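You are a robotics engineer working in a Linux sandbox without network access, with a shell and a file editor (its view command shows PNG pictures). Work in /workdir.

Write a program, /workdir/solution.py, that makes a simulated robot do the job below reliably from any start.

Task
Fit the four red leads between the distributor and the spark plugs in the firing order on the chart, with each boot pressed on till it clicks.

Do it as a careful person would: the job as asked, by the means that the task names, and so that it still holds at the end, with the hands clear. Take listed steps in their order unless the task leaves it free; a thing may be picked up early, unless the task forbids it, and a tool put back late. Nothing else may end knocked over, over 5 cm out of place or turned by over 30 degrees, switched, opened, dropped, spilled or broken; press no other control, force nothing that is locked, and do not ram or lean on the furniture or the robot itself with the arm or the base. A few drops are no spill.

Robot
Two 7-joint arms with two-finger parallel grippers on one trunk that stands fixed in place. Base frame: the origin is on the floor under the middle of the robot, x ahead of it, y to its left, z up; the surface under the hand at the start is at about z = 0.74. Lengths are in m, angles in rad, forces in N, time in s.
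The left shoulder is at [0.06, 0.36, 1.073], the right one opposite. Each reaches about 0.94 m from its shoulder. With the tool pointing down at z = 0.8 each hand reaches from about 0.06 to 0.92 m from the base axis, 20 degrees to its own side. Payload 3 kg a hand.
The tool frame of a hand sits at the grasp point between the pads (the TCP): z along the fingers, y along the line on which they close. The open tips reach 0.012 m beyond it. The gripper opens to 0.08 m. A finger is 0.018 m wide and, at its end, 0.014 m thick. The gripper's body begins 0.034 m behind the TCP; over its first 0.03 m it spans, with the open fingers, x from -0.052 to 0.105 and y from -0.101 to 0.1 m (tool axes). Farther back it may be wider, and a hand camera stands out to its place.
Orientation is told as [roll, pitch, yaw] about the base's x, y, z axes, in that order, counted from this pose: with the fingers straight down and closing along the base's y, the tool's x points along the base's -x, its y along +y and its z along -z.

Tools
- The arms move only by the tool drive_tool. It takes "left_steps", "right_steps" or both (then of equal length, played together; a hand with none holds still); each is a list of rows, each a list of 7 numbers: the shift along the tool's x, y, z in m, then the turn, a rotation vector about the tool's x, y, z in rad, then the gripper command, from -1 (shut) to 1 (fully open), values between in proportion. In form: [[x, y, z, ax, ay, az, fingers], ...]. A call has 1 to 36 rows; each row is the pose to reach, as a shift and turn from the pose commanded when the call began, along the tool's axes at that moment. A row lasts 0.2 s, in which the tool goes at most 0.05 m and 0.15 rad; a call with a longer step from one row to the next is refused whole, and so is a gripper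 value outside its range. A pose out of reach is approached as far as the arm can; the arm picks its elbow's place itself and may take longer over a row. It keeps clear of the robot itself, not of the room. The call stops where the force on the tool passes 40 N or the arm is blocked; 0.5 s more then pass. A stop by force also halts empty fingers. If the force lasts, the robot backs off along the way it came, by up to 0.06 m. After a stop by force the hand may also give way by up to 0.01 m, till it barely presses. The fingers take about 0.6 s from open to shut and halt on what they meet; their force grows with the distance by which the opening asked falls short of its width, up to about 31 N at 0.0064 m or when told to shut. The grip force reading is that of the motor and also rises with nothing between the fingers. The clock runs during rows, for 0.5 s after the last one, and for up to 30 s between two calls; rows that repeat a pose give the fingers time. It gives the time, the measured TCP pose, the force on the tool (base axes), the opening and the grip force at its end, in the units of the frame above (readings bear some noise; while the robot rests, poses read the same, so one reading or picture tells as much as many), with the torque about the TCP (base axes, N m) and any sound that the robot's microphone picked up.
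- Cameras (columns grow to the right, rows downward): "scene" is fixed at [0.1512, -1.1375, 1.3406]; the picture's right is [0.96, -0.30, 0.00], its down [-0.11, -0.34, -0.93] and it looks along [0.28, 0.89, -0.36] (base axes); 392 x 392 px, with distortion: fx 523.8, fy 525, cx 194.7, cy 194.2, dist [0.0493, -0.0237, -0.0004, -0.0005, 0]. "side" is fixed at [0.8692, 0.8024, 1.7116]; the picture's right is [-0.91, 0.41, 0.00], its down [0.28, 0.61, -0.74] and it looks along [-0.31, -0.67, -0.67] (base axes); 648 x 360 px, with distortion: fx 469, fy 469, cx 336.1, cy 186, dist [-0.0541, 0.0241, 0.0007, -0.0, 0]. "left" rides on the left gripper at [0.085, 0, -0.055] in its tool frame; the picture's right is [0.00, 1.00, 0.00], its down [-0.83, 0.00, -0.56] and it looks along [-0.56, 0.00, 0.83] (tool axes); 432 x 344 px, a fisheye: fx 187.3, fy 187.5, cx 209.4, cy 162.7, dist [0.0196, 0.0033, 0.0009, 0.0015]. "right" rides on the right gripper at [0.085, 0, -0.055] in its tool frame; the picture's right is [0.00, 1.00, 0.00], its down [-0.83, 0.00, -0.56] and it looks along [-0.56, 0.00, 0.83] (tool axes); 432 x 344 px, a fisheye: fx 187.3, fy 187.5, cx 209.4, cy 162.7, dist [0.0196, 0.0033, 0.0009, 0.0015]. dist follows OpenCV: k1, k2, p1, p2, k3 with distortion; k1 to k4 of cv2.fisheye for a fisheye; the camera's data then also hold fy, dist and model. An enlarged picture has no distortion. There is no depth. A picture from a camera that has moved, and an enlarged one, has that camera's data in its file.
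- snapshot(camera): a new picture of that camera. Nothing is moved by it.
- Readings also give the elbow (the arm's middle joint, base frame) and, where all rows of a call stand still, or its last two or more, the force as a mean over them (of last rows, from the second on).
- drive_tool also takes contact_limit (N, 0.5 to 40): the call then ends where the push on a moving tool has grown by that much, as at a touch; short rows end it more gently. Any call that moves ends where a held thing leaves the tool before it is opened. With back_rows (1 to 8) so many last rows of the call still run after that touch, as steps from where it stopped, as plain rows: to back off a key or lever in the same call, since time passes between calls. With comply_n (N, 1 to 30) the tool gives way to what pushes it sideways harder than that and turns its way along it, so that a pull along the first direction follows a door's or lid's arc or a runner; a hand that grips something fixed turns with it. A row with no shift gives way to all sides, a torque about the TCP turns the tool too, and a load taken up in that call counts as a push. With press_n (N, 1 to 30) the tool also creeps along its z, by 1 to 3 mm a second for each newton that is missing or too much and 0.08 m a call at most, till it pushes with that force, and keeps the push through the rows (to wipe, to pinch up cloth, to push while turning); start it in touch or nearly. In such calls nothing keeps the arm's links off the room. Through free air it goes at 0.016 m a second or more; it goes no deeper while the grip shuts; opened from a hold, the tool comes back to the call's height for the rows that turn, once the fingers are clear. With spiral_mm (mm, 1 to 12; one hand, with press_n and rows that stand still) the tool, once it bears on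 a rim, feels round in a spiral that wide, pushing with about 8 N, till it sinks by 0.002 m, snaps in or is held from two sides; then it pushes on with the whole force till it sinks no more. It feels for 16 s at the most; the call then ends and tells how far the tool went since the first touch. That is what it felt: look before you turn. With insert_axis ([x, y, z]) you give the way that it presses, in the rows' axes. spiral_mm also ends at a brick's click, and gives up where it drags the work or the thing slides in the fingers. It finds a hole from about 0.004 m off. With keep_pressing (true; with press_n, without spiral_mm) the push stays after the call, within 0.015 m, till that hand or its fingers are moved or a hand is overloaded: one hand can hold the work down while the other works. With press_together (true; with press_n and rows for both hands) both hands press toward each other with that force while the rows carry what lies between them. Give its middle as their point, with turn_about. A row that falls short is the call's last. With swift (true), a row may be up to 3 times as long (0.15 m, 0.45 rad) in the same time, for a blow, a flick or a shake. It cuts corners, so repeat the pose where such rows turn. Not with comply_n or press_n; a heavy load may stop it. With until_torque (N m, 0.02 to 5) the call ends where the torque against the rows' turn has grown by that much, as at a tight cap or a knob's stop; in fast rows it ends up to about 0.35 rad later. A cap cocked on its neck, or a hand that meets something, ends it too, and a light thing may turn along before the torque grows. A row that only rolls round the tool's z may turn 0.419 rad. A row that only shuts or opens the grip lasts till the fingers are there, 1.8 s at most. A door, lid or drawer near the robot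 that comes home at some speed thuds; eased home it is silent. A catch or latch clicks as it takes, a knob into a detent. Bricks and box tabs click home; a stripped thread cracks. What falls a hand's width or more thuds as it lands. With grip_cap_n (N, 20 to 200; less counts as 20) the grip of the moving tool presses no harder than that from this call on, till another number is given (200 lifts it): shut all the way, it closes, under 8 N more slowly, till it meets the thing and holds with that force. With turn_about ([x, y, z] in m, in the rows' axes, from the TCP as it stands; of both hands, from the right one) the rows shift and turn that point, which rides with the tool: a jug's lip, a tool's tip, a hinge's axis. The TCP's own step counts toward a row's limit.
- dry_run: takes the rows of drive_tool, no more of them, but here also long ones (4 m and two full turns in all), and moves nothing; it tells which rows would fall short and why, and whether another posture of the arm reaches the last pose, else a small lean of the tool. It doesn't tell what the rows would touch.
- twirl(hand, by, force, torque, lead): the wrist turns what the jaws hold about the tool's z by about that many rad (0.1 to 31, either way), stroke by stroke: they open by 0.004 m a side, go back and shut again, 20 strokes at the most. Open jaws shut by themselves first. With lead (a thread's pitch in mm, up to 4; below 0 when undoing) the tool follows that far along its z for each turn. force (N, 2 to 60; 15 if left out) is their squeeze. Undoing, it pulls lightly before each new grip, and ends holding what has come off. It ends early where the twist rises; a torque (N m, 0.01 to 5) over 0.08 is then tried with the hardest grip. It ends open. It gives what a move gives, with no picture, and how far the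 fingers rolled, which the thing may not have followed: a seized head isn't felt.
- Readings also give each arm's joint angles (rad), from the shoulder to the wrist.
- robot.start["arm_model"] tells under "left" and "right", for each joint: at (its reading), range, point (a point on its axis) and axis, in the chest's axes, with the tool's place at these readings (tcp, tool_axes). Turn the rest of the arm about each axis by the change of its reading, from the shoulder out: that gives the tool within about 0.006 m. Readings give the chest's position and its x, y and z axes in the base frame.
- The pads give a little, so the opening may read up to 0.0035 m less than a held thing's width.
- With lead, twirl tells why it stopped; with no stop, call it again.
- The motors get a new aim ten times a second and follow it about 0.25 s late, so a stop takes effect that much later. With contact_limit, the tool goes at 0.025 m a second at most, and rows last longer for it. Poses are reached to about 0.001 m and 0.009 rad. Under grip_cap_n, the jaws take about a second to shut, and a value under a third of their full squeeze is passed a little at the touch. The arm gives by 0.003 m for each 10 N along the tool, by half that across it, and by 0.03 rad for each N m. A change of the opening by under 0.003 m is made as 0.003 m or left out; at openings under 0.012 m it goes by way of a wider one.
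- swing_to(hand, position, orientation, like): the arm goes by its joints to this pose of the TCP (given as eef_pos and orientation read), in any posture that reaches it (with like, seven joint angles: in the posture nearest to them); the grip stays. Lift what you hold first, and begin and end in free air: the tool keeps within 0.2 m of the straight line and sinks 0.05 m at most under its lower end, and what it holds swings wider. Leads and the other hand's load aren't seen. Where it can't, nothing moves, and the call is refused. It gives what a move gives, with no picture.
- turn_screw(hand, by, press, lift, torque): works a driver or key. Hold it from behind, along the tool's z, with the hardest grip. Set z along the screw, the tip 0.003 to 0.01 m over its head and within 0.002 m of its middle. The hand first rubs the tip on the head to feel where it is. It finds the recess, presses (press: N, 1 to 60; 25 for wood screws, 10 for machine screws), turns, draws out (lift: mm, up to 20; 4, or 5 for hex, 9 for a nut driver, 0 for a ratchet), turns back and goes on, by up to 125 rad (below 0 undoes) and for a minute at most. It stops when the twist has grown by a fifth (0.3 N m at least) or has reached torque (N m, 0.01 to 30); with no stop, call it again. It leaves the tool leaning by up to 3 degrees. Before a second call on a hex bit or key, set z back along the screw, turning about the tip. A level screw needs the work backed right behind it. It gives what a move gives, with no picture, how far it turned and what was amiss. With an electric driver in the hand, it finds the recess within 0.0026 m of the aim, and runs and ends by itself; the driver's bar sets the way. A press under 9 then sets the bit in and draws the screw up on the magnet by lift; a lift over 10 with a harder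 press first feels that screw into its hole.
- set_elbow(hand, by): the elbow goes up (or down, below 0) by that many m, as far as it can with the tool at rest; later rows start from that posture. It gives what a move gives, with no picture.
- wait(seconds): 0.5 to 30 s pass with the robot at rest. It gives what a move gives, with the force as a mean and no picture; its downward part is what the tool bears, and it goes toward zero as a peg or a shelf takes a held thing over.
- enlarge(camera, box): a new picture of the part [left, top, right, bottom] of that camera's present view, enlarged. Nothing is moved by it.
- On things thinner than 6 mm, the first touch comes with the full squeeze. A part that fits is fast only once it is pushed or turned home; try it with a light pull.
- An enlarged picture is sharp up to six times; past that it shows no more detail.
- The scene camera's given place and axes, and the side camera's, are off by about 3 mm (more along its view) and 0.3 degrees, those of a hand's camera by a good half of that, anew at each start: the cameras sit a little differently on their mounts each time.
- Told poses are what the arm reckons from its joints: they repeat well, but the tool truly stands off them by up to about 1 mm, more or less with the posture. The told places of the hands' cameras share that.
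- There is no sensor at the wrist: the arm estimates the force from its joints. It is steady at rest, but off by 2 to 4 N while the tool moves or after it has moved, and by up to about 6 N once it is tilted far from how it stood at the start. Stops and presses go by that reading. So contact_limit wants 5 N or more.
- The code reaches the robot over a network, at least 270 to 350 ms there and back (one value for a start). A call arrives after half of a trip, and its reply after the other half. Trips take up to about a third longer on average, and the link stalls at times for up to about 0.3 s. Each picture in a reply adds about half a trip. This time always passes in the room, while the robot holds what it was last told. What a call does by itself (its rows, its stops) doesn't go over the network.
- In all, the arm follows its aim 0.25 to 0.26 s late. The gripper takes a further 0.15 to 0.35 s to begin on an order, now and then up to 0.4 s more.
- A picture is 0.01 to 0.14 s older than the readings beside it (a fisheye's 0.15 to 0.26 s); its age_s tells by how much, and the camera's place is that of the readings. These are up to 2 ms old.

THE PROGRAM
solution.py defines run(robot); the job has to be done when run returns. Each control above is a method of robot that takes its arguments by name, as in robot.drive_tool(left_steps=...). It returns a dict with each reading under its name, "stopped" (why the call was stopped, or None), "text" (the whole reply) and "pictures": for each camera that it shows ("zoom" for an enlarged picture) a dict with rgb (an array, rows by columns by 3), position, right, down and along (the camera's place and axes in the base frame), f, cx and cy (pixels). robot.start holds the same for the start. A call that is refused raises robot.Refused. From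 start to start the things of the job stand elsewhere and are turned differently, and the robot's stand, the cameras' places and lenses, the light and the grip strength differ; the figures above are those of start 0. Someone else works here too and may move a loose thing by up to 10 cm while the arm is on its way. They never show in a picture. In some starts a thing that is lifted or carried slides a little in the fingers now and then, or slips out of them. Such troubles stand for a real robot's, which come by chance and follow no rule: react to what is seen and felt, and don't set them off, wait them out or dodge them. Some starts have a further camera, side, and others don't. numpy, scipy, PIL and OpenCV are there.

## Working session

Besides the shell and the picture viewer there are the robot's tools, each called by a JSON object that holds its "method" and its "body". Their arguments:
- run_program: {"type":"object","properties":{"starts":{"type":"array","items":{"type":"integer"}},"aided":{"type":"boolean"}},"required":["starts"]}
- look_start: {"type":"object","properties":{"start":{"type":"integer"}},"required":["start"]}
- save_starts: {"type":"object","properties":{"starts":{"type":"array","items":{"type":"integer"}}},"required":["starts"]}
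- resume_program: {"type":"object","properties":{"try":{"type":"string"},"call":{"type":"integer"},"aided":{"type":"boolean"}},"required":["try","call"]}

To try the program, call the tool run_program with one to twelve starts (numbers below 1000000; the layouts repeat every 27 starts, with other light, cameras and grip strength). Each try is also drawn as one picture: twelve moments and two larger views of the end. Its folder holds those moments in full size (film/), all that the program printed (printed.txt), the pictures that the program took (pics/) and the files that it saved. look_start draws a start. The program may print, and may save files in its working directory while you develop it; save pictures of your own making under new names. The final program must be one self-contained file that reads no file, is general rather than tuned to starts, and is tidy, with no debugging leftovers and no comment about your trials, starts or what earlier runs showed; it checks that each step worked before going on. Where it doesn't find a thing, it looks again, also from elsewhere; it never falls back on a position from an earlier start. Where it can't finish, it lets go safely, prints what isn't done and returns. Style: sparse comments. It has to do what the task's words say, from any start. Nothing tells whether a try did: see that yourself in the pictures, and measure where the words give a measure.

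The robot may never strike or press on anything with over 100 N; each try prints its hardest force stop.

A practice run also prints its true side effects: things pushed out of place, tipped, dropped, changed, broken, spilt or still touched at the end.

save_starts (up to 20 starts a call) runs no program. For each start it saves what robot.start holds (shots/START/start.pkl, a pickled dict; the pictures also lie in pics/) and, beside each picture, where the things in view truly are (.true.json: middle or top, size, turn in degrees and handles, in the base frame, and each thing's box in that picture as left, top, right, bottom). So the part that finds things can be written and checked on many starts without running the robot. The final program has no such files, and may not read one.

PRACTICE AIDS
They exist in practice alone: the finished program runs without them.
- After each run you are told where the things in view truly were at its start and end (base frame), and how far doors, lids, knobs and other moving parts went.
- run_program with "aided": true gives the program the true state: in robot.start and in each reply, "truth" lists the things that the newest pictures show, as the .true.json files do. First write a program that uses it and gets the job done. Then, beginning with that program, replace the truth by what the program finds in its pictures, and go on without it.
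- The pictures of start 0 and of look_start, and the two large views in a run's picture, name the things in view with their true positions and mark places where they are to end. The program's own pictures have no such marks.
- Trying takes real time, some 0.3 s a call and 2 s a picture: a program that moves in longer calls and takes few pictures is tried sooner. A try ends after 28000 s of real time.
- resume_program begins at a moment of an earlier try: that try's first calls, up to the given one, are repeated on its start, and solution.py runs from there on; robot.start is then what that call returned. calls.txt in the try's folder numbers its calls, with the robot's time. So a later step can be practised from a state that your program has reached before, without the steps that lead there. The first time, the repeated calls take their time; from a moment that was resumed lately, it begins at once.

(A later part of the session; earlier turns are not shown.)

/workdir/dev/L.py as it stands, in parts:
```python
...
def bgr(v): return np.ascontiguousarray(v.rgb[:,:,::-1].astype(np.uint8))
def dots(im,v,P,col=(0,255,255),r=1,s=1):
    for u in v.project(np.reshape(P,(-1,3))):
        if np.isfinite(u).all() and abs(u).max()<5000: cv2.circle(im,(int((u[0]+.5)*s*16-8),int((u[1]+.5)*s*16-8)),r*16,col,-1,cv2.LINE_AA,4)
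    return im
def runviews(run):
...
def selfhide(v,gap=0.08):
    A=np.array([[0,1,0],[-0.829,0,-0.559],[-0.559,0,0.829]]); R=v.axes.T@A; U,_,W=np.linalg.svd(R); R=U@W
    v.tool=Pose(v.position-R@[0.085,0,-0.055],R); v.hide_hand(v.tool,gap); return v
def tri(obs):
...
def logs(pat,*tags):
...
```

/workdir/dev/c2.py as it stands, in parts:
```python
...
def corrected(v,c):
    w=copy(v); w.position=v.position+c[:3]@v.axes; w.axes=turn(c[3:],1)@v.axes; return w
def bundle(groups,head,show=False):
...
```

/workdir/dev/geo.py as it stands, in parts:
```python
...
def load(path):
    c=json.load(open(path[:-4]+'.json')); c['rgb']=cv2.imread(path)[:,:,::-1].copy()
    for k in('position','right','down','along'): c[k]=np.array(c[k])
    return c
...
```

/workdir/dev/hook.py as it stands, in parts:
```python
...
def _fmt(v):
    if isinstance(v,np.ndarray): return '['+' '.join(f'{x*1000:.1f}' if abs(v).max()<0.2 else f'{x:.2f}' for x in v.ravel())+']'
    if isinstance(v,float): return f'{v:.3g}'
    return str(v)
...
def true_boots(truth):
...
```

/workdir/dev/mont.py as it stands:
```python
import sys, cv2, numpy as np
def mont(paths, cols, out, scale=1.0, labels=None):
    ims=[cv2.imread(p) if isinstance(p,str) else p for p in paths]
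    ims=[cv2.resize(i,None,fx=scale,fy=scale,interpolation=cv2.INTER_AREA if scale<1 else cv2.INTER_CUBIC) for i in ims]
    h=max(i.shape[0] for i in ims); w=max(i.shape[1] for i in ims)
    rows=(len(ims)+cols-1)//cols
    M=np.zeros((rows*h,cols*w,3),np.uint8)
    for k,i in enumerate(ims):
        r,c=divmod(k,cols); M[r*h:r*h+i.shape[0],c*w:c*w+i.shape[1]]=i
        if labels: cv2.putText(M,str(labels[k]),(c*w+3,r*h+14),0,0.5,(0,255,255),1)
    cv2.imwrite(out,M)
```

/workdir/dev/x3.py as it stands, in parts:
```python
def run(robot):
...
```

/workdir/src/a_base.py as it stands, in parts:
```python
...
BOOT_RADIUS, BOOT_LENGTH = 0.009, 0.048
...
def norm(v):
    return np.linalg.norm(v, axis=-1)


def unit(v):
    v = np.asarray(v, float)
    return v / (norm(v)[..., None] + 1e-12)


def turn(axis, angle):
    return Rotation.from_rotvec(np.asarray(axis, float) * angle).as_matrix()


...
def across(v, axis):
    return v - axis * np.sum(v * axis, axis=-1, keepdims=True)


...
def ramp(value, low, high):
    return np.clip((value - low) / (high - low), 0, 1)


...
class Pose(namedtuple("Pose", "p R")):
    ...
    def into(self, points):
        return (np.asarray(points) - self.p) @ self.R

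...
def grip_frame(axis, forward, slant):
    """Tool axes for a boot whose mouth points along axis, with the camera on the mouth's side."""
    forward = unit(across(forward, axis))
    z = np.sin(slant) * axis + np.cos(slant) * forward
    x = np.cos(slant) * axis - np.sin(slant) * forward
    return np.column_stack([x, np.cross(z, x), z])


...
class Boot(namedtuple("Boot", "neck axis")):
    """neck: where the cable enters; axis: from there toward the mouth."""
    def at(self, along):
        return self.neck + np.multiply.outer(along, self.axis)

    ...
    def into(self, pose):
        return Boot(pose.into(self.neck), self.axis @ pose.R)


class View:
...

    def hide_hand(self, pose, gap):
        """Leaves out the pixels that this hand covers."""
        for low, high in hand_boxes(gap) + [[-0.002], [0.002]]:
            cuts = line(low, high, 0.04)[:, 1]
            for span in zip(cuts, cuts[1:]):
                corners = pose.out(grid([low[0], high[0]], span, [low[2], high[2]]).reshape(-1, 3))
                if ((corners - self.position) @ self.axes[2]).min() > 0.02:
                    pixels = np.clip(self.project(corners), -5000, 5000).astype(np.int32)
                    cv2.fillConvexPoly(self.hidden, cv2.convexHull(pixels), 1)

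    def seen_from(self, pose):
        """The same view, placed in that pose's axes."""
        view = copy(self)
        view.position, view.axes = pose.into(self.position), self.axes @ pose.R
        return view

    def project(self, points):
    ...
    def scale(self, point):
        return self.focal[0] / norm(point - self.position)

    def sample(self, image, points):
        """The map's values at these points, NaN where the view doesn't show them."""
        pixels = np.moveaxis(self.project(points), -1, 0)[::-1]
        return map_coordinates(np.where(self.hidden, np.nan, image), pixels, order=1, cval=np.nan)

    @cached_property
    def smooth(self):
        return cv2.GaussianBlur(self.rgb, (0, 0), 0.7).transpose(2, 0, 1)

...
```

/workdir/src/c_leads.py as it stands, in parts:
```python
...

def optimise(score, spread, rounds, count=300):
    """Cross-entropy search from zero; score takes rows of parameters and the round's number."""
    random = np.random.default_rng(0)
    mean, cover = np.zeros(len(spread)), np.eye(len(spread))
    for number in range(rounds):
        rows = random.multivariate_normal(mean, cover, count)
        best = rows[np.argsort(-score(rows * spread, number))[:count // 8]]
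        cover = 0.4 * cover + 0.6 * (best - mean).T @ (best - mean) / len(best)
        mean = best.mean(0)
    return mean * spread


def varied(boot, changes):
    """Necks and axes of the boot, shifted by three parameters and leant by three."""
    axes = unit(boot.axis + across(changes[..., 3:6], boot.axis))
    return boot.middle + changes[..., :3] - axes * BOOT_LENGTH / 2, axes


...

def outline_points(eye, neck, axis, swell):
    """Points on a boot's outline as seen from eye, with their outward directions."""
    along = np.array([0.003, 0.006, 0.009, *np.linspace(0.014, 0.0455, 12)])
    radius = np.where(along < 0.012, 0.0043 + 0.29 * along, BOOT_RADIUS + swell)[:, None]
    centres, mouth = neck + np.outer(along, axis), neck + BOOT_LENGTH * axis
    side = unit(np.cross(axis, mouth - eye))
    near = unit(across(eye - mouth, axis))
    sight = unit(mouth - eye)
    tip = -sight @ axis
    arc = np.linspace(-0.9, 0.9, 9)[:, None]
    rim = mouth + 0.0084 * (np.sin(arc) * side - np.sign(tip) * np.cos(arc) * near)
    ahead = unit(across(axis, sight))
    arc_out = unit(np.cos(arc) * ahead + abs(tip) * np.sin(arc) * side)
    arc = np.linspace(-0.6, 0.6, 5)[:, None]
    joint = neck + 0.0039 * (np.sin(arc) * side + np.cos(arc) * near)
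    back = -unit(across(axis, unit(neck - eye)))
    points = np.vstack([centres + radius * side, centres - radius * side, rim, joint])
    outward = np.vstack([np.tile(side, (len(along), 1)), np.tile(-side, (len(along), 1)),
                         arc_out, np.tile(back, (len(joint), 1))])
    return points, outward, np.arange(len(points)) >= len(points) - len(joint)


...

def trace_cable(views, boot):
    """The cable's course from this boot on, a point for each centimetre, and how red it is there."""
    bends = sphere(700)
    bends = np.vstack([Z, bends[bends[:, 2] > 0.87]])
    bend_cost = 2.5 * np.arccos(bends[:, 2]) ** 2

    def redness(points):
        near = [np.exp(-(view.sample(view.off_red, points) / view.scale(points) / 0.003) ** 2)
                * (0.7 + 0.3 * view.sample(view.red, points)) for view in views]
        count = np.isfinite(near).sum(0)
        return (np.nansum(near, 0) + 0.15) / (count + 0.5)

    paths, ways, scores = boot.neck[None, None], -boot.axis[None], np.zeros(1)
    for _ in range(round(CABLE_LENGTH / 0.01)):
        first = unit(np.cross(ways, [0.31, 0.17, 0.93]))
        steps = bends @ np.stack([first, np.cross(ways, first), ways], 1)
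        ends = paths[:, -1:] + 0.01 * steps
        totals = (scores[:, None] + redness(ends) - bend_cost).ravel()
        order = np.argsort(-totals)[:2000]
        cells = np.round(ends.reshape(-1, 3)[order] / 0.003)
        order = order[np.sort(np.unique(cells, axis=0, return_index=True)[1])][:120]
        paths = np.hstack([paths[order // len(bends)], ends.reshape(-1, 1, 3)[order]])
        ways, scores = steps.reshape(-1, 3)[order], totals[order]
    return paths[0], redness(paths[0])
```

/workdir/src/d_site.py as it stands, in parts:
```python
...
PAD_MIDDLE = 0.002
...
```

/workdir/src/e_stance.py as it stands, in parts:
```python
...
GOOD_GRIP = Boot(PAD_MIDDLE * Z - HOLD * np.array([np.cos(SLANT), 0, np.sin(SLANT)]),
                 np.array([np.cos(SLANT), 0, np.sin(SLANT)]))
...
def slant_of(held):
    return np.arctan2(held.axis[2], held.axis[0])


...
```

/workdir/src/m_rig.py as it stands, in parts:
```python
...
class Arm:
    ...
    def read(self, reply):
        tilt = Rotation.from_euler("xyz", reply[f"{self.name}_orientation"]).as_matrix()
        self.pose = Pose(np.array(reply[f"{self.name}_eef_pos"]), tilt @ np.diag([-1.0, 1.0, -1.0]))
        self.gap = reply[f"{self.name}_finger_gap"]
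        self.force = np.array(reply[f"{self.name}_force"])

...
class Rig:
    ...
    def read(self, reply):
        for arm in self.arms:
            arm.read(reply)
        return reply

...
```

View /workdir/dev/m1.png

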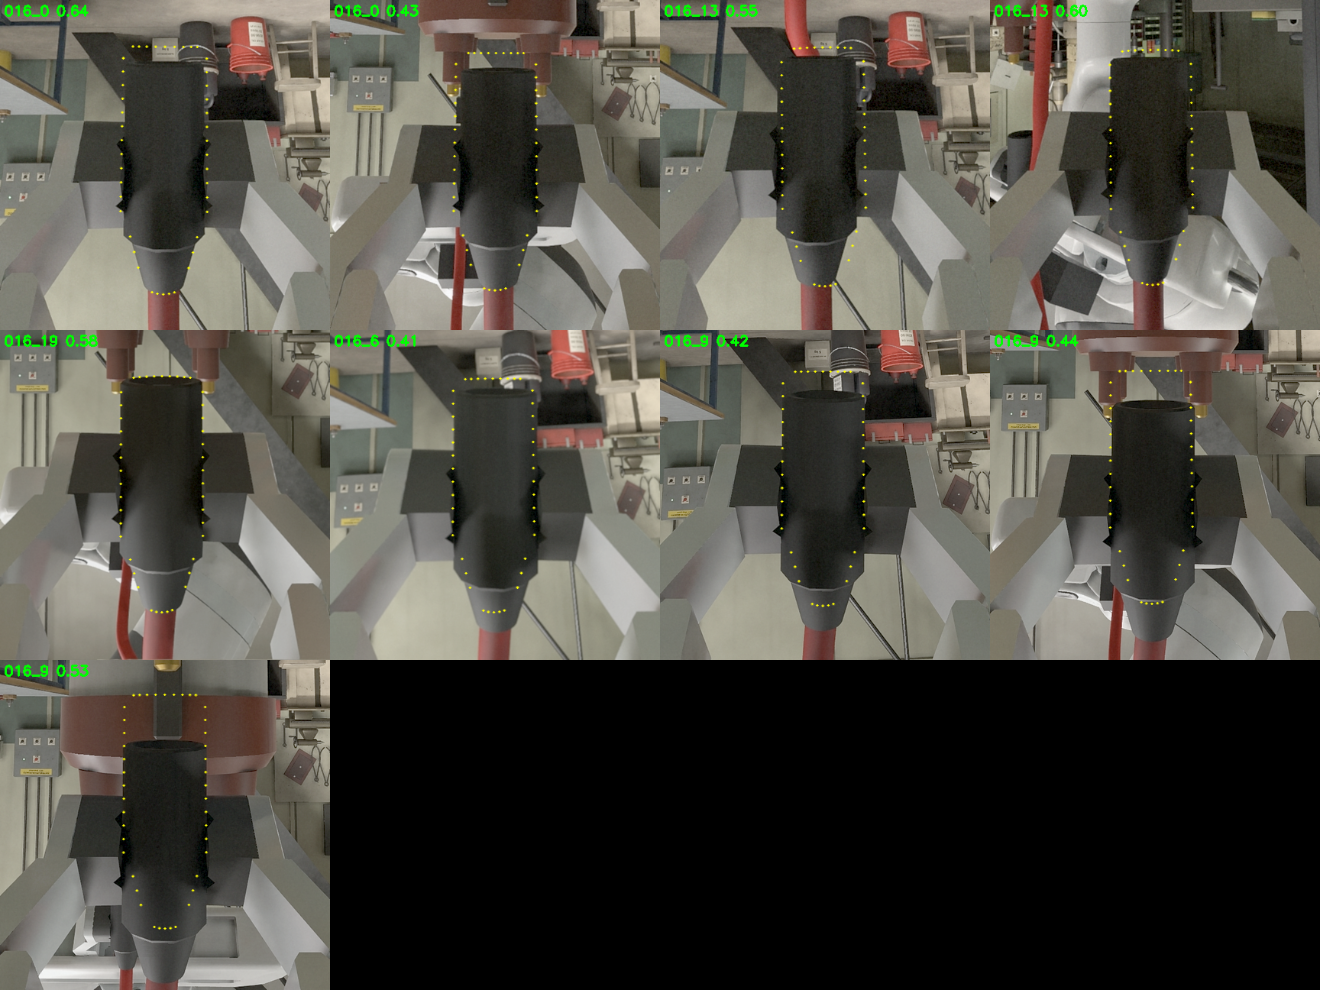

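```bash
cd /workdir && python3 - <<'EOF'
import re
s=open('src/c_leads.py').read()
a=s.index('def outline_points'); b=s.index('def trace_cable')
new='''SIDE_STATIONS = np.array([0.003, 0.006, 0.009, *np.linspace(0.015, 0.0455, 9)])
RIM_ARC, JOINT_ARC = np.linspace(-0.9, 0.9, 9), np.linspace(-0.6, 0.6, 7)
IS_JOINT = np.repeat([False, True], [2 * len(SIDE_STATIONS) + len(RIM_ARC), len(JOINT_ARC)])


def outline(eye, necks, axes, swell=0.0):
    """Points on the sides, rim and cable joint of boots as seen from eye, and their outward directions."""
    necks, axes = necks[..., None, :], axes[..., None, :]
    along, rim_arc, joint_arc = SIDE_STATIONS[:, None], RIM_ARC[:, None], JOINT_ARC[:, None]
    radius = np.where(along < 0.012, 0.0043 + 0.29 * along, BOOT_RADIUS + swell)
    centres, mouths = necks + along * axes, necks + BOOT_LENGTH * axes
    sight = unit(mouths - eye)
    side, near = unit(np.cross(axes, sight)), unit(across(-sight, axes))
    away = np.sum(sight * axes, -1, keepdims=True)
    points = [centres + radius * side, centres - radius * side,
              mouths + 0.0084 * (np.sin(rim_arc) * side + np.sign(away) * np.cos(rim_arc) * near),
              necks + 0.0039 * (np.sin(joint_arc) * side + np.cos(joint_arc) * near)]
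    outward = [side + 0 * along, -side + 0 * along,
               unit(np.cos(rim_arc) * unit(across(axes, sight)) + np.abs(away) * np.sin(rim_arc) * side),
               -unit(across(axes, unit(necks - eye))) + 0 * joint_arc]
    return np.concatenate(points, -2), np.concatenate(outward, -2)


def edge_match(views, necks, axes, reach):
    """From 0 to 1: how much of each boot's outline lies within reach of a fitting edge."""
    total = weight = 0
    for view in views:
        points, outward = outline(view.position, necks, axes)
        step = outward * max(reach, 1.3 / view.scale(necks.mean(0)))
        inner, deep, outer = points - step, points - step - 0.002 * outward, points + step
        shade = np.maximum(view.sample(view.light, inner), view.sample(view.light, deep) - 0.1)
        edge = ramp(view.sample(view.light, outer) - shade, 0.0, 0.25) * (1 - view.sample(view.red, deep))
        edge[:, IS_JOINT] = view.sample(view.red, outer[:, IS_JOINT]) - view.sample(view.red, inner[:, IS_JOINT])
        total, weight = total + np.nansum(edge, 1), weight + np.isfinite(edge).sum(1)
    return total / np.maximum(weight, 0.6 * len(IS_JOINT) * min(len(views), 2))


def search_boot(views, boot, spread, count=400):
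    """The boot's pose, sought widely about the given one, and how well its outline matches."""
    reaches = np.geomspace(0.003, 0.0005, 10)

    def score(rows, number):
        return edge_match(views, *varied(boot, rows), reaches[number]) - 0.004 * norm(rows / spread) ** 2

    found = varied(boot, optimise(score, spread, len(reaches), count)[None])
    return Boot(*(part[0] for part in found)), edge_match(views, *found, reaches[-1])[0]


def fit_boot(views, boot, spread):
    """As search_boot, and then drawn exactly onto the edges."""
    rough, match = search_boot(views, boot, spread)
    spread = np.array([*spread, 0.0001])
    start = np.array([*(rough.middle - boot.middle), *(rough.axis / (rough.axis @ boot.axis) - boot.axis), 0])
    edges = []
    for view in views:
        points, outward = outline(view.position, *rough)
        pixel = 1 / view.scale(rough.middle)
        offsets = np.linspace(-1, 1, 21) * max(0.001, 2 * pixel)
        probes = points[:, None] + outward[:, None] * offsets[:, None]
        inner, outer = (probes + shift * pixel * outward[:, None] for shift in (-1, 1))
        dark, redder = view.sample(view.grey, inner), view.smooth[0] - view.smooth[1]
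        rise = (view.sample(view.grey, outer) - dark) / (dark.min(1, keepdims=True) + 30)
        rise[IS_JOINT] = (view.sample(redder, outer[IS_JOINT]) - view.sample(redder, inner[IS_JOINT])) / 40
        rise = np.nan_to_num(rise) * np.isfinite(rise).all(1, keepdims=True)
        peak = np.maximum(rise - 0.6 * rise.max(1, keepdims=True), 0)
        found = points + outward * ((peak @ offsets) / (peak.sum(1) + 1e-9))[:, None]
        edges.append((view.position, found, outward * ramp(rise.max(1), 0.05, 0.2)[:, None] / max(pixel, 0.0002)))

    def residuals(scaled):
        change = scaled * spread
        miss = np.concatenate([np.sum((outline(eye, *varied(boot, change), change[6])[0] - found) * normal, 1)
                               for eye, found, normal in edges])
        return np.append(np.sign(miss) * np.sqrt(np.log1p((miss / 0.7) ** 2)), scaled)

    return Boot(*varied(boot, least_squares(residuals, start / spread, max_nfev=25).x * spread)), match


'''
open('src/c_leads.py','w').write(s[:a]+new+s[b:])
EOF
cat > dev/c3.py <<'EOF'
from c2 import *
from L import _fmt
C={}
for k in (0,6,13,19,3,9):
    V=runviews(f'016_start{k}'); Zs=[v for n,v in V.items() if 'zoom' in n]
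    G=[[Zs[2],Zs[4]],[Zs[3],Zs[5]]]
    e=next(logs(f'016_start{k}','leads')); G[0]+=e.views[:3]; G[1]+=e.views[3:]
    for j,e in enumerate(logs(f'016_start{k}','tip')):
        if j<2: G[1-j]+=e.views[:1]
    H={3:(0.4,0),6:(0.6,0)}.get(k,(0.55,-0.05))
    x,c=bundle(G,np.array([*H,0])); C[f'016_{k}']={'left':x[3:9],'right':x[9:15]}
pickle.dump(C,open('cal.pkl','wb'))
EOF
cat > dev/v3.py <<'EOF'
from L import *
from c2 import corrected
C=pickle.load(open('cal.pkl','rb'))
ims=[]; E=[]
for e in logs('016*','grip'):
    name='left' if e.pose.R[1,2]<-0.3 else 'right' if e.pose.R[1,2]>0.3 else 'left' if e.pose.R[0,2]<0 or e.pose.p[1]>-0.04 and e.run[4:]!='3' else 'right'
    v=corrected(e.views[0],C[e.run][name]); t0=time.time()
    b,s=fit_boot([v],GOOD_GRIP,[0.006, 0.001, 0.006, 0.12, 0.02, 0.12]); dt=time.time()-t0
    m=min((m for _,m,_ in true_boots(e.truth)),key=lambda m:norm(m-e.pose.p))
    G=grip_frame(b.axis,Z,0); er=(b.at(0.022)-e.pose.into(m))@G; E.append(er)
    print(e.run,name[0],f'{s:.2f} {np.degrees(slant_of(b)):.0f} hold',_fmt((PAD_MIDDLE*Z-b.neck)@G),'err',_fmt(er),end=' | ' if len(E)%2 else '\n')
    if s<0.7 or norm(er)>0.004:
        im=bgr(v); im=(255*(im/255.)**0.6).astype(np.uint8); dots(im,v,outline(v.position,b.neck,b.axis,0)[0],(0,255,255),1)
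        cv2.putText(im,f'{e.run} {s:.2f}',(5,20),0,0.6,(0,255,0),2); ims.append(cv2.resize(im,(330,330)))
print(dt,np.mean(E,0),np.std(E,0))
if ims: mont(ims[:12],4,'m1.png')
EOF
cd dev && rm -f m?.png && python3 c3.py && python3 v3.py
```

```text
016_0 r 0.86 42 hold [23.2 -0.8 0.7] err [-1.3 1.0 -1.6] | 016_0 l 0.91 36 hold [22.8 0.0 1.0] err [-1.8 0.5 -0.5]
016_0 r 0.50 39 hold [24.2 -0.9 0.1] err [-2.8 0.8 -1.5] | 016_0 r 0.53 39 hold [23.7 -0.5 0.1] err [-2.6 0.4 -1.7]
016_13 l 0.94 36 hold [23.2 0.4 0.4] err [-2.5 -0.8 -0.6] | 016_13 r 0.84 36 hold [24.8 -0.2 -0.5] err [-2.6 0.1 0.2]
016_13 r 0.94 35 hold [24.9 0.1 -0.9] err [-2.6 -0.3 0.5] | 016_13 r 0.94 36 hold [24.7 0.1 -0.6] err [-3.4 -0.3 -0.3]
016_13 l 0.50 38 hold [23.0 -0.5 0.2] err [-1.7 1.0 0.2] | 016_13 l 0.65 46 hold [22.8 -0.3 0.5] err [-1.6 0.2 -0.2]
016_13 r 0.89 41 hold [24.7 -0.2 -0.8] err [-2.3 0.3 -0.2] | 016_13 r 1.00 37 hold [25.3 -2.5 -1.8] err [-3.0 2.5 0.7]
016_13 r 0.25 36 hold [14.3 0.1 0.0] err [8.4 -0.2 -0.8] | 016_13 r 0.50 39 hold [25.2 -0.4 -0.0] err [-3.4 0.1 -0.1]
016_13 r 0.98 37 hold [25.2 -2.8 -1.7] err [-2.7 2.2 0.6] | 016_13 r 0.96 38 hold [25.1 -2.6 -2.3] err [-2.9 2.2 0.3]
016_13 l 0.92 38 hold [24.6 0.2 -0.0] err [-2.4 0.3 -0.1] | 016_13 r 0.94 39 hold [24.7 0.3 -1.2] err [-2.4 -0.0 0.1]
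016_13 l 0.89 35 hold [25.0 -0.1 0.7] err [-2.3 0.0 -0.7] | 016_13 l 0.93 36 hold [24.0 -0.3 0.3] err [-1.7 0.2 -0.8]
016_13 r 0.96 37 hold [24.9 -0.1 -0.9] err [-2.7 0.1 0.5] | 016_13 r 0.91 40 hold [24.7 0.2 -1.0] err [-2.9 -0.3 0.8]
016_19 l 0.96 36 hold [24.3 1.1 -1.2] err [-1.0 -1.5 1.2] | 016_19 r 0.88 36 hold [25.3 -1.2 -1.2] err [-2.9 1.3 0.8]
016_19 r 0.33 36 hold [24.8 -1.4 0.2] err [-1.8 0.9 -0.5] | 016_19 r 0.54 36 hold [25.0 -1.3 -0.6] err [-2.2 0.9 -0.7]
016_19 l 0.58 36 hold [23.9 1.0 -0.1] err [-0.8 -1.0 0.4] | 016_19 l 0.54 43 hold [23.0 0.6 -0.1] err [-0.3 -0.5 0.6]
016_19 l 0.96 36 hold [22.6 1.2 -0.8] err [-0.6 -1.2 0.9] | 016_19 l 0.86 36 hold [23.0 2.8 -7.2] err [-1.5 -3.1 5.0]
016_19 r 0.19 37 hold [16.9 0.2 0.1] err [5.0 -0.3 -2.4] | 016_19 r 0.55 44 hold [23.9 -0.8 -0.3] err [-2.4 0.4 -2.3]
016_19 r 0.88 42 hold [22.8 -2.3 3.8] err [-1.7 1.8 -4.0] | 016_19 r 0.92 36 hold [23.7 -1.6 4.3] err [-1.8 2.1 -4.7]
016_19 r 0.82 33 hold [23.4 -0.5 0.2] err [-2.4 0.4 -0.1] | 016_19 l 0.94 39 hold [21.3 1.4 -6.0] err [-1.5 -1.5 1.6]
016_3 r 0.79 35 hold [21.8 -0.2 -2.1] err [-0.9 -0.4 2.3] | 016_3 r 0.54 37 hold [21.8 -0.6 -0.1] err [0.1 0.1 -0.7]
016_3 r 0.62 38 hold [21.4 -0.6 -0.1] err [-0.3 0.4 -0.7] | 016_3 l 0.62 36 hold [19.0 0.1 -0.3] err [-0.7 0.3 -4.1]
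016_3 l 0.74 37 hold [18.7 -0.2 -0.1] err [0.3 0.3 -4.1] | 016_3 r 0.92 35 hold [22.3 -0.0 -2.4] err [-0.5 0.1 2.1]
016_3 l 0.72 36 hold [22.6 -1.7 -3.1] err [-0.5 1.6 1.1] | 016_3 r 0.90 36 hold [22.5 0.1 -1.9] err [-0.7 0.6 0.7]
016_3 r 1.00 36 hold [22.4 0.2 -1.8] err [-1.2 0.2 0.9] | 016_3 l 0.85 35 hold [22.6 -1.4 -2.4] err [-0.7 1.2 0.9]
016_3 l 0.83 37 hold [22.4 -1.8 -3.0] err [-0.0 1.5 1.1] | 016_6 r 0.91 38 hold [24.3 1.0 0.4] err [-2.5 -0.5 -0.7]
016_6 r 0.49 37 hold [23.9 0.6 -0.0] err [-2.8 -0.4 -0.1] | 016_6 r 0.54 38 hold [24.3 0.7 0.1] err [-2.4 -1.0 -0.4]
016_6 l 0.59 36 hold [23.2 -0.4 0.2] err [-2.3 1.1 -6.6] | 016_6 l 0.64 37 hold [22.8 -0.4 0.2] err [-2.0 0.8 -6.9]
016_9 r 0.92 34 hold [24.8 0.1 0.8] err [-1.2 -1.2 -0.6] | 016_9 r 0.38 35 hold [25.1 -1.0 0.8] err [-2.2 0.4 -0.2]
016_9 r 0.54 36 hold [24.8 0.3 0.4] err [-1.1 -1.4 -0.5] | 0.08688068389892578 [-0.0015  0.0002 -0.0005] [0.0019 0.001  0.002 ]
```

View /workdir/dev/m1.png

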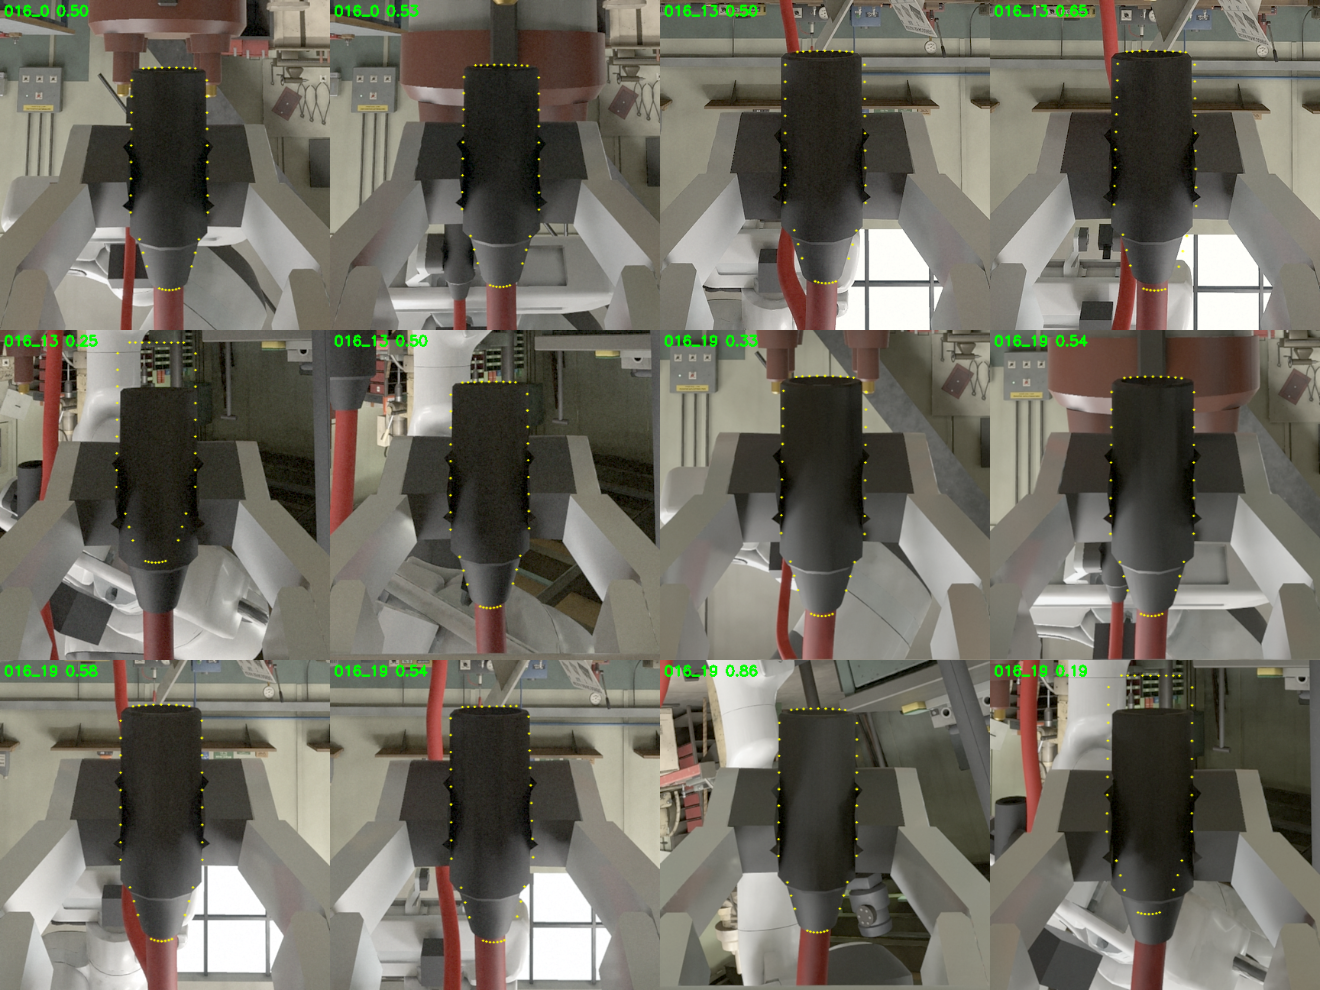

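```bash
cd /workdir && python3 - <<'EOF'
s=open('src/c_leads.py').read()
s=s.replace('''def optimise(score, spread, rounds, count=300):
    """Cross-entropy search from zero; score takes rows of parameters and the round's number."""
    random = np.random.default_rng(0)
    mean, cover = np.zeros(len(spread)), np.eye(len(spread))
    for number in range(rounds):
        rows = random.multivariate_normal(mean, cover, count)
        best = rows[np.argsort(-score(rows * spread, number))[:count // 8]]
        cover = 0.4 * cover + 0.6 * (best - mean).T @ (best - mean) / len(best)
        mean = best.mean(0)
    return mean * spread
''','''def optimise(score, spread, rounds, count=300):
    """Breeds the best rows of parameters from zero on; score also takes the round's number."""
    random = np.random.default_rng(0)
    rows = random.normal(size=(2 * count, len(spread)))
    for number, jitter in enumerate(np.geomspace(0.4, 0.05, rounds)):
        best = rows[np.argsort(-score(rows * spread, number))[:count // 10]]
        one, two, three = best[random.integers(len(best), size=(3, count))]
        noise = random.normal(size=one.shape) * random.uniform(0, jitter, (count, 1))
        rows = np.vstack([best, one + 0.5 * (two - three) + noise])
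    return best[0] * spread
''')
s=s.replace("0.004 * norm(rows / spread) ** 2","0.002 * norm(rows / spread) ** 2")
open('src/c_leads.py','w').write(s)
s=open('dev/v3.py').read()
s=s.replace("for e in logs('016*','grip'):\n","for e in logs('016*','grip'):\n    name=[l.split()[3] for l in open(f'/workdir/runs/016_start{e.run[4:]}/notes.txt') if l.split()[2]=='grip'][e.i]\n")
s='\n'.join(l for l in s.split('\n') if "name='left' if" not in l)
s=s.replace("im=bgr(v); im=","im=bgr(v); im[v.hidden>0]//=2; im=")
open('dev/v3.py','w').write(s)
EOF
cd dev && rm -f m?.png && python3 v3.py
```

```text
016_0 r 0.87 41 hold [23.5 -0.8 0.5] err [-1.5 1.0 -1.4] | 016_0 l 0.96 38 hold [22.7 0.0 0.8] err [-1.7 0.5 -0.3]
016_0 r 0.50 39 hold [24.2 -0.8 0.2] err [-2.9 0.7 -1.5] | 016_0 r 0.53 39 hold [23.7 -0.5 0.1] err [-2.7 0.4 -1.6]
016_13 l 0.94 36 hold [23.2 0.5 0.4] err [-2.5 -0.9 -0.5] | 016_13 r 0.87 35 hold [24.9 -0.3 -0.4] err [-2.8 0.2 0.1]
016_13 r 0.94 36 hold [24.9 0.1 -0.9] err [-2.6 -0.3 0.5] | 016_13 r 0.94 36 hold [24.7 0.1 -0.5] err [-3.4 -0.3 -0.3]
016_13 l 0.55 37 hold [23.1 1.0 0.0] err [-1.8 -0.5 0.4] | 016_13 l 0.68 37 hold [22.9 -0.4 0.3] err [-1.7 0.3 -0.2]
016_13 r 0.90 42 hold [24.5 -0.2 -0.8] err [-2.1 0.3 -0.2] | 016_13 l 1.00 38 hold [24.0 1.2 -1.6] err [-1.7 -1.2 0.4]
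016_13 r 0.38 34 hold [16.4 -0.2 -0.6] err [6.3 0.0 -0.1] | 016_13 r 0.54 39 hold [25.3 -0.1 0.2] err [-3.5 -0.1 -0.3]
016_13 l 0.98 37 hold [23.9 0.9 -1.4] err [-1.5 -1.4 0.3] | 016_13 l 0.98 38 hold [23.9 1.1 -1.9] err [-1.6 -1.5 -0.2]
016_13 l 0.93 36 hold [24.6 0.2 0.2] err [-2.5 0.3 -0.4] | 016_13 r 0.96 39 hold [24.6 0.3 -1.2] err [-2.3 0.0 0.1]
016_13 l 0.91 35 hold [25.0 -0.0 0.7] err [-2.3 -0.1 -0.7] | 016_13 l 0.93 37 hold [24.0 -0.3 0.2] err [-1.7 0.2 -0.7]
016_13 r 0.98 37 hold [25.0 0.1 -0.9] err [-2.7 -0.1 0.5] | 016_13 r 0.93 40 hold [24.7 0.1 -1.0] err [-2.8 -0.2 0.8]
016_19 l 0.96 36 hold [24.3 1.1 -1.2] err [-1.1 -1.5 1.3] | 016_19 r 0.89 36 hold [25.4 -1.2 -1.3] err [-2.9 1.3 0.9]
016_19 r 0.33 36 hold [24.9 -1.4 0.2] err [-1.9 0.9 -0.5] | 016_19 r 0.54 36 hold [25.0 -1.3 -0.6] err [-2.2 0.9 -0.7]
016_19 l 0.58 36 hold [23.9 1.0 -0.1] err [-0.8 -1.0 0.4] | 016_19 l 0.62 36 hold [23.7 2.4 0.9] err [-1.1 -2.3 -0.3]
016_19 l 0.92 35 hold [22.7 1.2 -0.8] err [-0.7 -1.2 0.9] | 016_19 r 0.90 40 hold [23.5 -0.7 -3.2] err [-2.2 0.5 1.1]
016_19 r 0.50 46 hold [24.5 0.3 0.3] err [-2.9 -0.3 -2.6] | 016_19 r 0.57 37 hold [24.1 -0.6 -0.1] err [-2.3 0.2 -2.5]
016_19 l 0.94 35 hold [22.1 1.5 -0.5] err [-1.1 -2.0 0.2] | 016_19 l 0.94 36 hold [22.7 2.1 -0.3] err [-0.8 -1.6 -0.1]
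016_19 r 0.86 33 hold [23.3 -0.5 0.1] err [-2.3 0.4 -0.0] | 016_19 l 0.98 39 hold [21.3 1.3 -6.1] err [-1.5 -1.5 1.6]
016_3 r 0.89 41 hold [20.0 -0.3 -0.4] err [0.9 -0.4 0.7] | 016_3 r 0.55 37 hold [21.8 -0.7 -0.1] err [0.0 0.1 -0.7]
016_3 r 0.60 44 hold [21.4 -0.7 0.2] err [-0.3 0.5 -0.8] | 016_3 l 0.65 36 hold [18.9 -0.9 0.5] err [-0.7 1.3 -4.9]
016_3 l 0.75 44 hold [18.7 -0.5 0.5] err [-0.2 0.6 -4.4] | 016_3 r 0.92 35 hold [22.3 -0.1 -2.4] err [-0.5 0.1 2.1]
016_3 l 0.77 34 hold [22.8 -1.7 -2.6] err [-0.6 1.6 0.6] | 016_3 r 0.90 36 hold [22.5 0.1 -1.8] err [-0.7 0.5 0.7]
016_3 r 1.00 36 hold [22.4 0.2 -1.9] err [-1.1 0.2 1.0] | 016_3 l 0.85 36 hold [22.5 -1.7 -2.6] err [-0.6 1.5 1.1]
016_3 l 0.83 37 hold [22.4 -1.8 -3.1] err [-0.0 1.5 1.2] | 016_6 r 0.87 37 hold [24.4 0.9 0.5] err [-2.5 -0.5 -0.8]
016_6 r 0.50 37 hold [23.9 0.7 -0.0] err [-2.8 -0.5 -0.1] | 016_6 r 0.54 38 hold [24.3 0.8 0.0] err [-2.4 -1.1 -0.4]
016_6 l 0.59 36 hold [23.3 -0.1 0.1] err [-2.3 0.8 -6.5] | 016_6 l 0.71 37 hold [22.8 -0.1 0.1] err [-2.0 0.4 -6.8]
016_9 r 0.95 34 hold [24.8 0.2 0.8] err [-1.2 -1.3 -0.7] | 016_9 r 0.37 37 hold [13.8 0.8 3.8] err [9.1 -1.4 -3.2]
016_9 r 0.38 37 hold [9.2 0.8 1.2] err [14.5 -1.9 -1.4] | 0.09490323066711426 [-0.0011 -0.0001 -0.0005] [0.0029 0.001  0.0018]
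```

View /workdir/dev/m1.png

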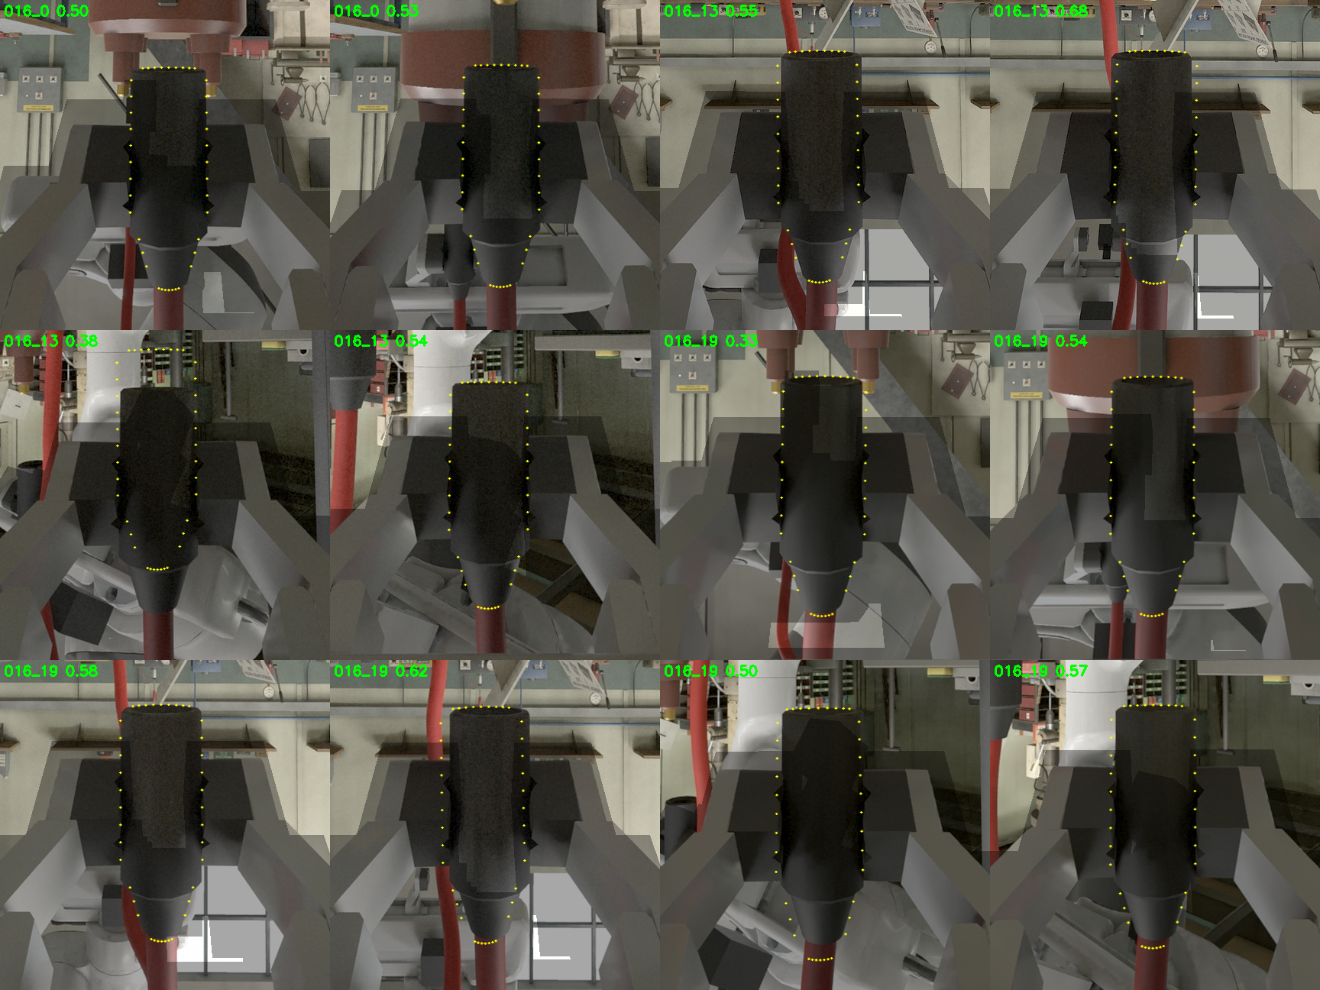

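```bash
cd /workdir && python3 - <<'EOF'
s=open('src/a_base.py').read()
s=s.replace('''    def hide_hand(self, pose, gap):
        """Leaves out the pixels that this hand covers."""''','''    def hide_hand(self, pose, gap, within):
        """Leaves out the pixels covered by those parts of this hand that lie within that range."""''')
s=s.replace('''                if ((corners - self.position) @ self.axes[2]).min() > 0.02:''','''                sights = corners - self.position
                if (sights @ self.axes[2]).min() > 0.02 and norm(sights).min() < within:''')
s=s.replace('''        pixels = np.moveaxis(self.project(points), -1, 0)[::-1]
        return map_coordinates(np.where(self.hidden, np.nan, image), pixels, order=1, cval=np.nan)
''','''        pixels = np.moveaxis(self.project(points), -1, 0)[::-1]
        hidden = map_coordinates(self.hidden, pixels, order=0, cval=1)
        return np.where(hidden, np.nan, map_coordinates(image, pixels, order=1))
''')
s=s.replace('''    def seen_from(self, pose):''','''    def corrected(self, error):
        """The same view, with the camera shifted and turned in its own axes."""
        view = copy(self)
        view.position, view.axes = self.position + error[:3] @ self.axes, turn(error[3:], 1) @ self.axes
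        return view

    def seen_from(self, pose):''')
open('src/a_base.py','w').write(s)
s=open('dev/v3.py').read()
s=s.replace("; t0=time.time()","; v.hidden[:]=0; t0=time.time()")
open('dev/v3.py','w').write(s)
s=open('dev/L.py').read()
s=s.replace("v.hide_hand(v.tool,gap)","v.hide_hand(v.tool,gap,9)")
open('dev/L.py','w').write(s)
EOF
cd dev && rm -f m?.png && python3 v3.py | sed 's/016_//g; s/hold//g'
```

```text
0 r 0.87 42  [23.3 -0.6 0.5] err [-1.3 0.8 -1.4] | 0 l 0.94 37  [23.0 0.3 0.8] err [-1.9 0.2 -0.3]
0 r 0.88 39  [24.2 -0.7 0.1] err [-2.9 0.7 -1.4] | 0 r 0.86 39  [23.8 -0.5 -0.2] err [-2.7 0.4 -1.3]
13 l 0.86 37  [23.1 0.3 0.2] err [-2.4 -0.7 -0.4] | 13 r 0.88 35  [24.9 -0.1 -0.6] err [-2.8 0.0 0.3]
13 r 0.92 35  [25.0 -0.0 -1.0] err [-2.7 -0.2 0.6] | 13 r 0.93 35  [24.8 -0.1 -0.7] err [-3.6 -0.1 -0.2]
13 l 0.88 37  [23.0 0.2 0.6] err [-1.7 0.3 -0.2] | 13 l 0.86 37  [22.9 0.4 0.4] err [-1.7 -0.6 -0.3]
13 r 0.89 41  [24.7 0.3 -0.9] err [-2.3 -0.1 -0.1] | 13 l 0.95 38  [24.1 1.1 -1.7] err [-1.8 -1.2 0.5]
13 r 0.83 38  [25.2 -0.6 -0.8] err [-2.6 0.5 -0.0] | 13 r 0.80 37  [25.5 -0.3 -0.4] err [-3.7 0.1 0.2]
13 l 0.95 37  [24.0 0.8 -1.5] err [-1.5 -1.4 0.4] | 13 l 0.98 37  [24.0 0.9 -2.1] err [-1.8 -1.3 0.1]
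13 l 0.91 38  [24.6 0.2 -0.2] err [-2.4 0.4 -0.0] | 13 r 0.93 39  [24.7 0.7 -1.2] err [-2.4 -0.4 0.2]
13 l 0.87 36  [25.1 -0.3 0.4] err [-2.4 0.2 -0.4] | 13 l 0.87 36  [24.1 -0.3 0.4] err [-1.8 0.2 -0.9]
13 r 0.93 37  [25.0 0.1 -0.8] err [-2.7 -0.1 0.4] | 13 r 0.94 40  [24.7 0.4 -0.9] err [-2.9 -0.4 0.7]
19 l 0.90 37  [24.2 1.1 -1.4] err [-1.0 -1.5 1.5] | 19 r 0.87 35  [25.5 -1.1 -1.4] err [-3.1 1.2 1.0]
19 r 0.90 34  [25.3 -1.1 -0.8] err [-2.2 0.6 0.6] | 19 r 0.84 36  [25.2 -1.4 -1.9] err [-2.4 1.0 0.6]
19 l 0.88 36  [24.0 0.8 -0.9] err [-0.9 -0.8 1.2] | 19 l 0.85 39  [23.1 1.1 -0.4] err [-0.4 -1.0 0.9]
19 l 0.92 36  [22.7 1.1 -0.8] err [-0.7 -1.1 0.9] | 19 r 0.92 40  [23.6 -0.5 -3.3] err [-2.3 0.3 1.1]
19 r 0.91 36  [24.9 -0.6 -3.0] err [-3.0 0.6 0.7] | 19 r 0.84 37  [24.4 -1.3 -3.2] err [-2.6 0.8 0.6]
19 l 0.89 36  [22.2 1.3 -0.8] err [-1.1 -1.8 0.4] | 19 l 0.93 36  [22.8 2.1 -0.4] err [-0.9 -1.6 -0.0]
19 r 0.87 32  [23.6 -0.7 -0.2] err [-2.6 0.6 0.2] | 19 l 0.95 39  [21.3 1.4 -5.9] err [-1.5 -1.6 1.5]
3 r 0.88 35  [22.0 -0.4 -2.2] err [-1.2 -0.2 2.4] | 3 r 0.87 37  [22.0 -0.2 -2.6] err [-0.2 -0.4 1.8]
3 r 0.87 38  [21.6 -0.1 -2.6] err [-0.5 -0.1 1.8] | 3 l 0.94 36  [19.5 -0.1 -6.7] err [-1.2 0.5 2.2]
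3 l 0.97 36  [19.4 -0.4 -6.8] err [-0.4 0.5 2.5] | 3 r 0.84 36  [22.2 -0.0 -2.5] err [-0.5 0.1 2.2]
3 l 0.84 34  [22.9 -1.8 -2.7] err [-0.6 1.6 0.7] | 3 r 0.94 36  [22.6 0.3 -2.0] err [-0.8 0.3 0.8]
3 r 0.98 36  [22.5 0.4 -2.0] err [-1.2 0.0 1.1] | 3 l 0.89 36  [22.6 -1.9 -2.6] err [-0.7 1.7 1.1]
3 l 0.86 37  [22.5 -1.8 -3.2] err [-0.1 1.5 1.3] | 6 r 0.89 37  [24.6 0.9 0.3] err [-2.7 -0.4 -0.5]
6 r 0.87 37  [24.0 0.9 0.3] err [-3.0 -0.8 -0.4] | 6 r 0.85 38  [24.4 0.9 0.4] err [-2.5 -1.2 -0.8]
6 l 0.94 36  [23.8 -0.2 -4.5] err [-2.8 1.0 -1.9] | 6 l 0.97 36  [23.4 -0.3 -4.6] err [-2.5 0.6 -2.1]
9 r 0.93 32  [25.0 -0.1 1.0] err [-1.4 -1.0 -0.9] | 9 r 0.87 47  [25.1 0.2 0.2] err [-2.1 -0.8 0.3]
9 r 0.86 35  [24.9 0.5 0.4] err [-1.2 -1.6 -0.5] | 0.11696290969848633 [-0.0019 -0.0001  0.0003] [0.0009 0.0009 0.001 ]
```

```bash
cd /workdir && grep -E "spiral|push|grip|!!" runs/016_start9/notes.txt | cut -c1-150; echo; grep -E "spiral|push|!!" runs/015_start9/notes.txt runs/015_start0/notes.txt runs/015_start3/notes.txt | cut -c1-150 | sed 's/runs.015_//; s/.notes.txt//'; tail -n 5 runs/016_start9/calls.txt | cut -c1-400; ls runs/016_start9; cat dev/x3.py
```

```text
54 c38 grip right 0.417 39.4 err [2.6 -0.9 2.1] tilt 13/16
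66 c49 grip right 0.438 39.3 err [3.3 -0.6 3.3] tilt 0/3
68 c52 grip right 0.242 39.8 err [3.4 -1.1 2.7] tilt 1/3
77 c54 spiral [0.8 2.4 -3.9] [-2.50 1.30 -0.90] : it sank and bears again, or is held fro
79 c55 push [0.8 2.4 -3.9] [-1.80 -0.60 -9.40] False None
81 c56 push [0.8 2.4 -3.9] [-2.50 -1.40 -10.80] False None
83 c57 push [0.9 2.4 -3.9] [-4.10 -1.60 -5.00] False None

start9:97 c59 spiral [0.0 2.5 3.6] [-2.00 1.10 -2.30] chest position: [0.0001, -0.0001, 1.073]
start9:99 c60 push [0.1 2.4 3.5] [-6.50 -0.30 11.30] False None
start9:100 c61 push [0.2 2.5 -0.9] [-8.60 0.20 21.60] True None
start9:123 c72 spiral [1.3 -5.9 9.6] [1.90 0.80 -1.60] osition: [-0.0001, -0.0001, 1.073]
start9:125 c73 push [1.5 -6.3 1.9] [0.20 2.20 8.70] False None
start9:127 c74 push [1.4 -6.3 -1.9] [-1.00 2.10 11.80] False None
start9:128 c75 push [1.4 -6.5 -3.5] [-3.60 2.90 19.40] True None
start9:163 c93 !! stopped in row 3 (left hand): the held thing left the tool; the commanded pose is now the measured one []
start3:97 c59 spiral [-0.0 -1.5 3.4] [0.80 1.30 -4.40]  position: [0.0001, -0.0, 1.0733]
start3:98 c60 push [0.2 -1.2 2.7] [0.20 0.90 11.30] False None
start3:100 c61 push [0.2 -1.6 -1.4] [0.40 -0.30 20.90] True None
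start3:120 c72 spiral [-0.1 -3.1 11.5] [0.40 3.40 0.50] t position: [0.0001, -0.0, 1.0733]
start3:122 c73 push [0.2 -4.1 1.6] [0.50 1.80 9.60] False None
start3:124 c74 push [0.0 -4.2 -2.1] [-3.10 0.50 15.10] True None
start3:203 c116 !! None ['left hand out of reach, approached as far as the arm can: row 7 (row 7: the arm is stretched; short by 0.
53 71.3 s drive_tool
54 77.4 s drive_tool
55 79.2 s drive_tool
56 81.0 s drive_tool
57 82.8 s drive_tool
calls.txt
film
film.png
log.pkl
notes.txt
pics
printed.txt
solution.py
def run(robot):
    rig=Rig(robot); L,R=rig.arms
    def show(tag,r): print(tag,np.round(r['right_joint angles'],2),np.round(r['right_elbow'],2),r['stopped'],[l[:140] for l in r['text'].split('\n') if 'reach' in l or 'meet' in l])
    last={}
    def mv(tag,*P):
        ok=rig.move({R:list(P)}); show(f'{tag} {ok}',last['r'])
    rd=rig.read
    def rd2(r): last['r']=r; return rd(r)
    rig.read=rd2
    def euler(P): return Rotation.from_matrix(P.R@np.diag([-1.0,1,-1])).as_euler('xyz').tolist()
    rig.move({L:[Pose(np.array([0.5,0.45,1.2]),aimed(-1.57,np.radians(80)))]})
    park=Pose(np.array([0.52,-0.41,1.15]),aimed(R.inward,np.radians(80)))
    mv('park',park); home=last['r']['right_joint angles']
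    for hx,yaw in ((0.55,15),(0.55,-5),(0.4,5)):
        site=Site(standing(hx,-0.05,0),None,None); y=np.radians(yaw)
        P=approach(GOOD_GRIP,site.seat(0),y); P=[p.shifted(0.0*Z+[0,-0.09,0]) for p in P]
        show('elbow',rd2(robot.set_elbow(hand='right',by=-0.25)))
        eye=Pose(P[0].p+0.06*Z,aimed(y,np.radians(80)))
        mv('eye',eye); mv('top',P[0]); mv('behind',P[1].shifted(0.05*Z)); print(rig.can({R:P[2:]})); mv('top',P[0]); mv('park',park)
        show('swing',rd2(robot.swing_to(hand='right',position=park.p.tolist(),orientation=euler(park),like=home)))
```

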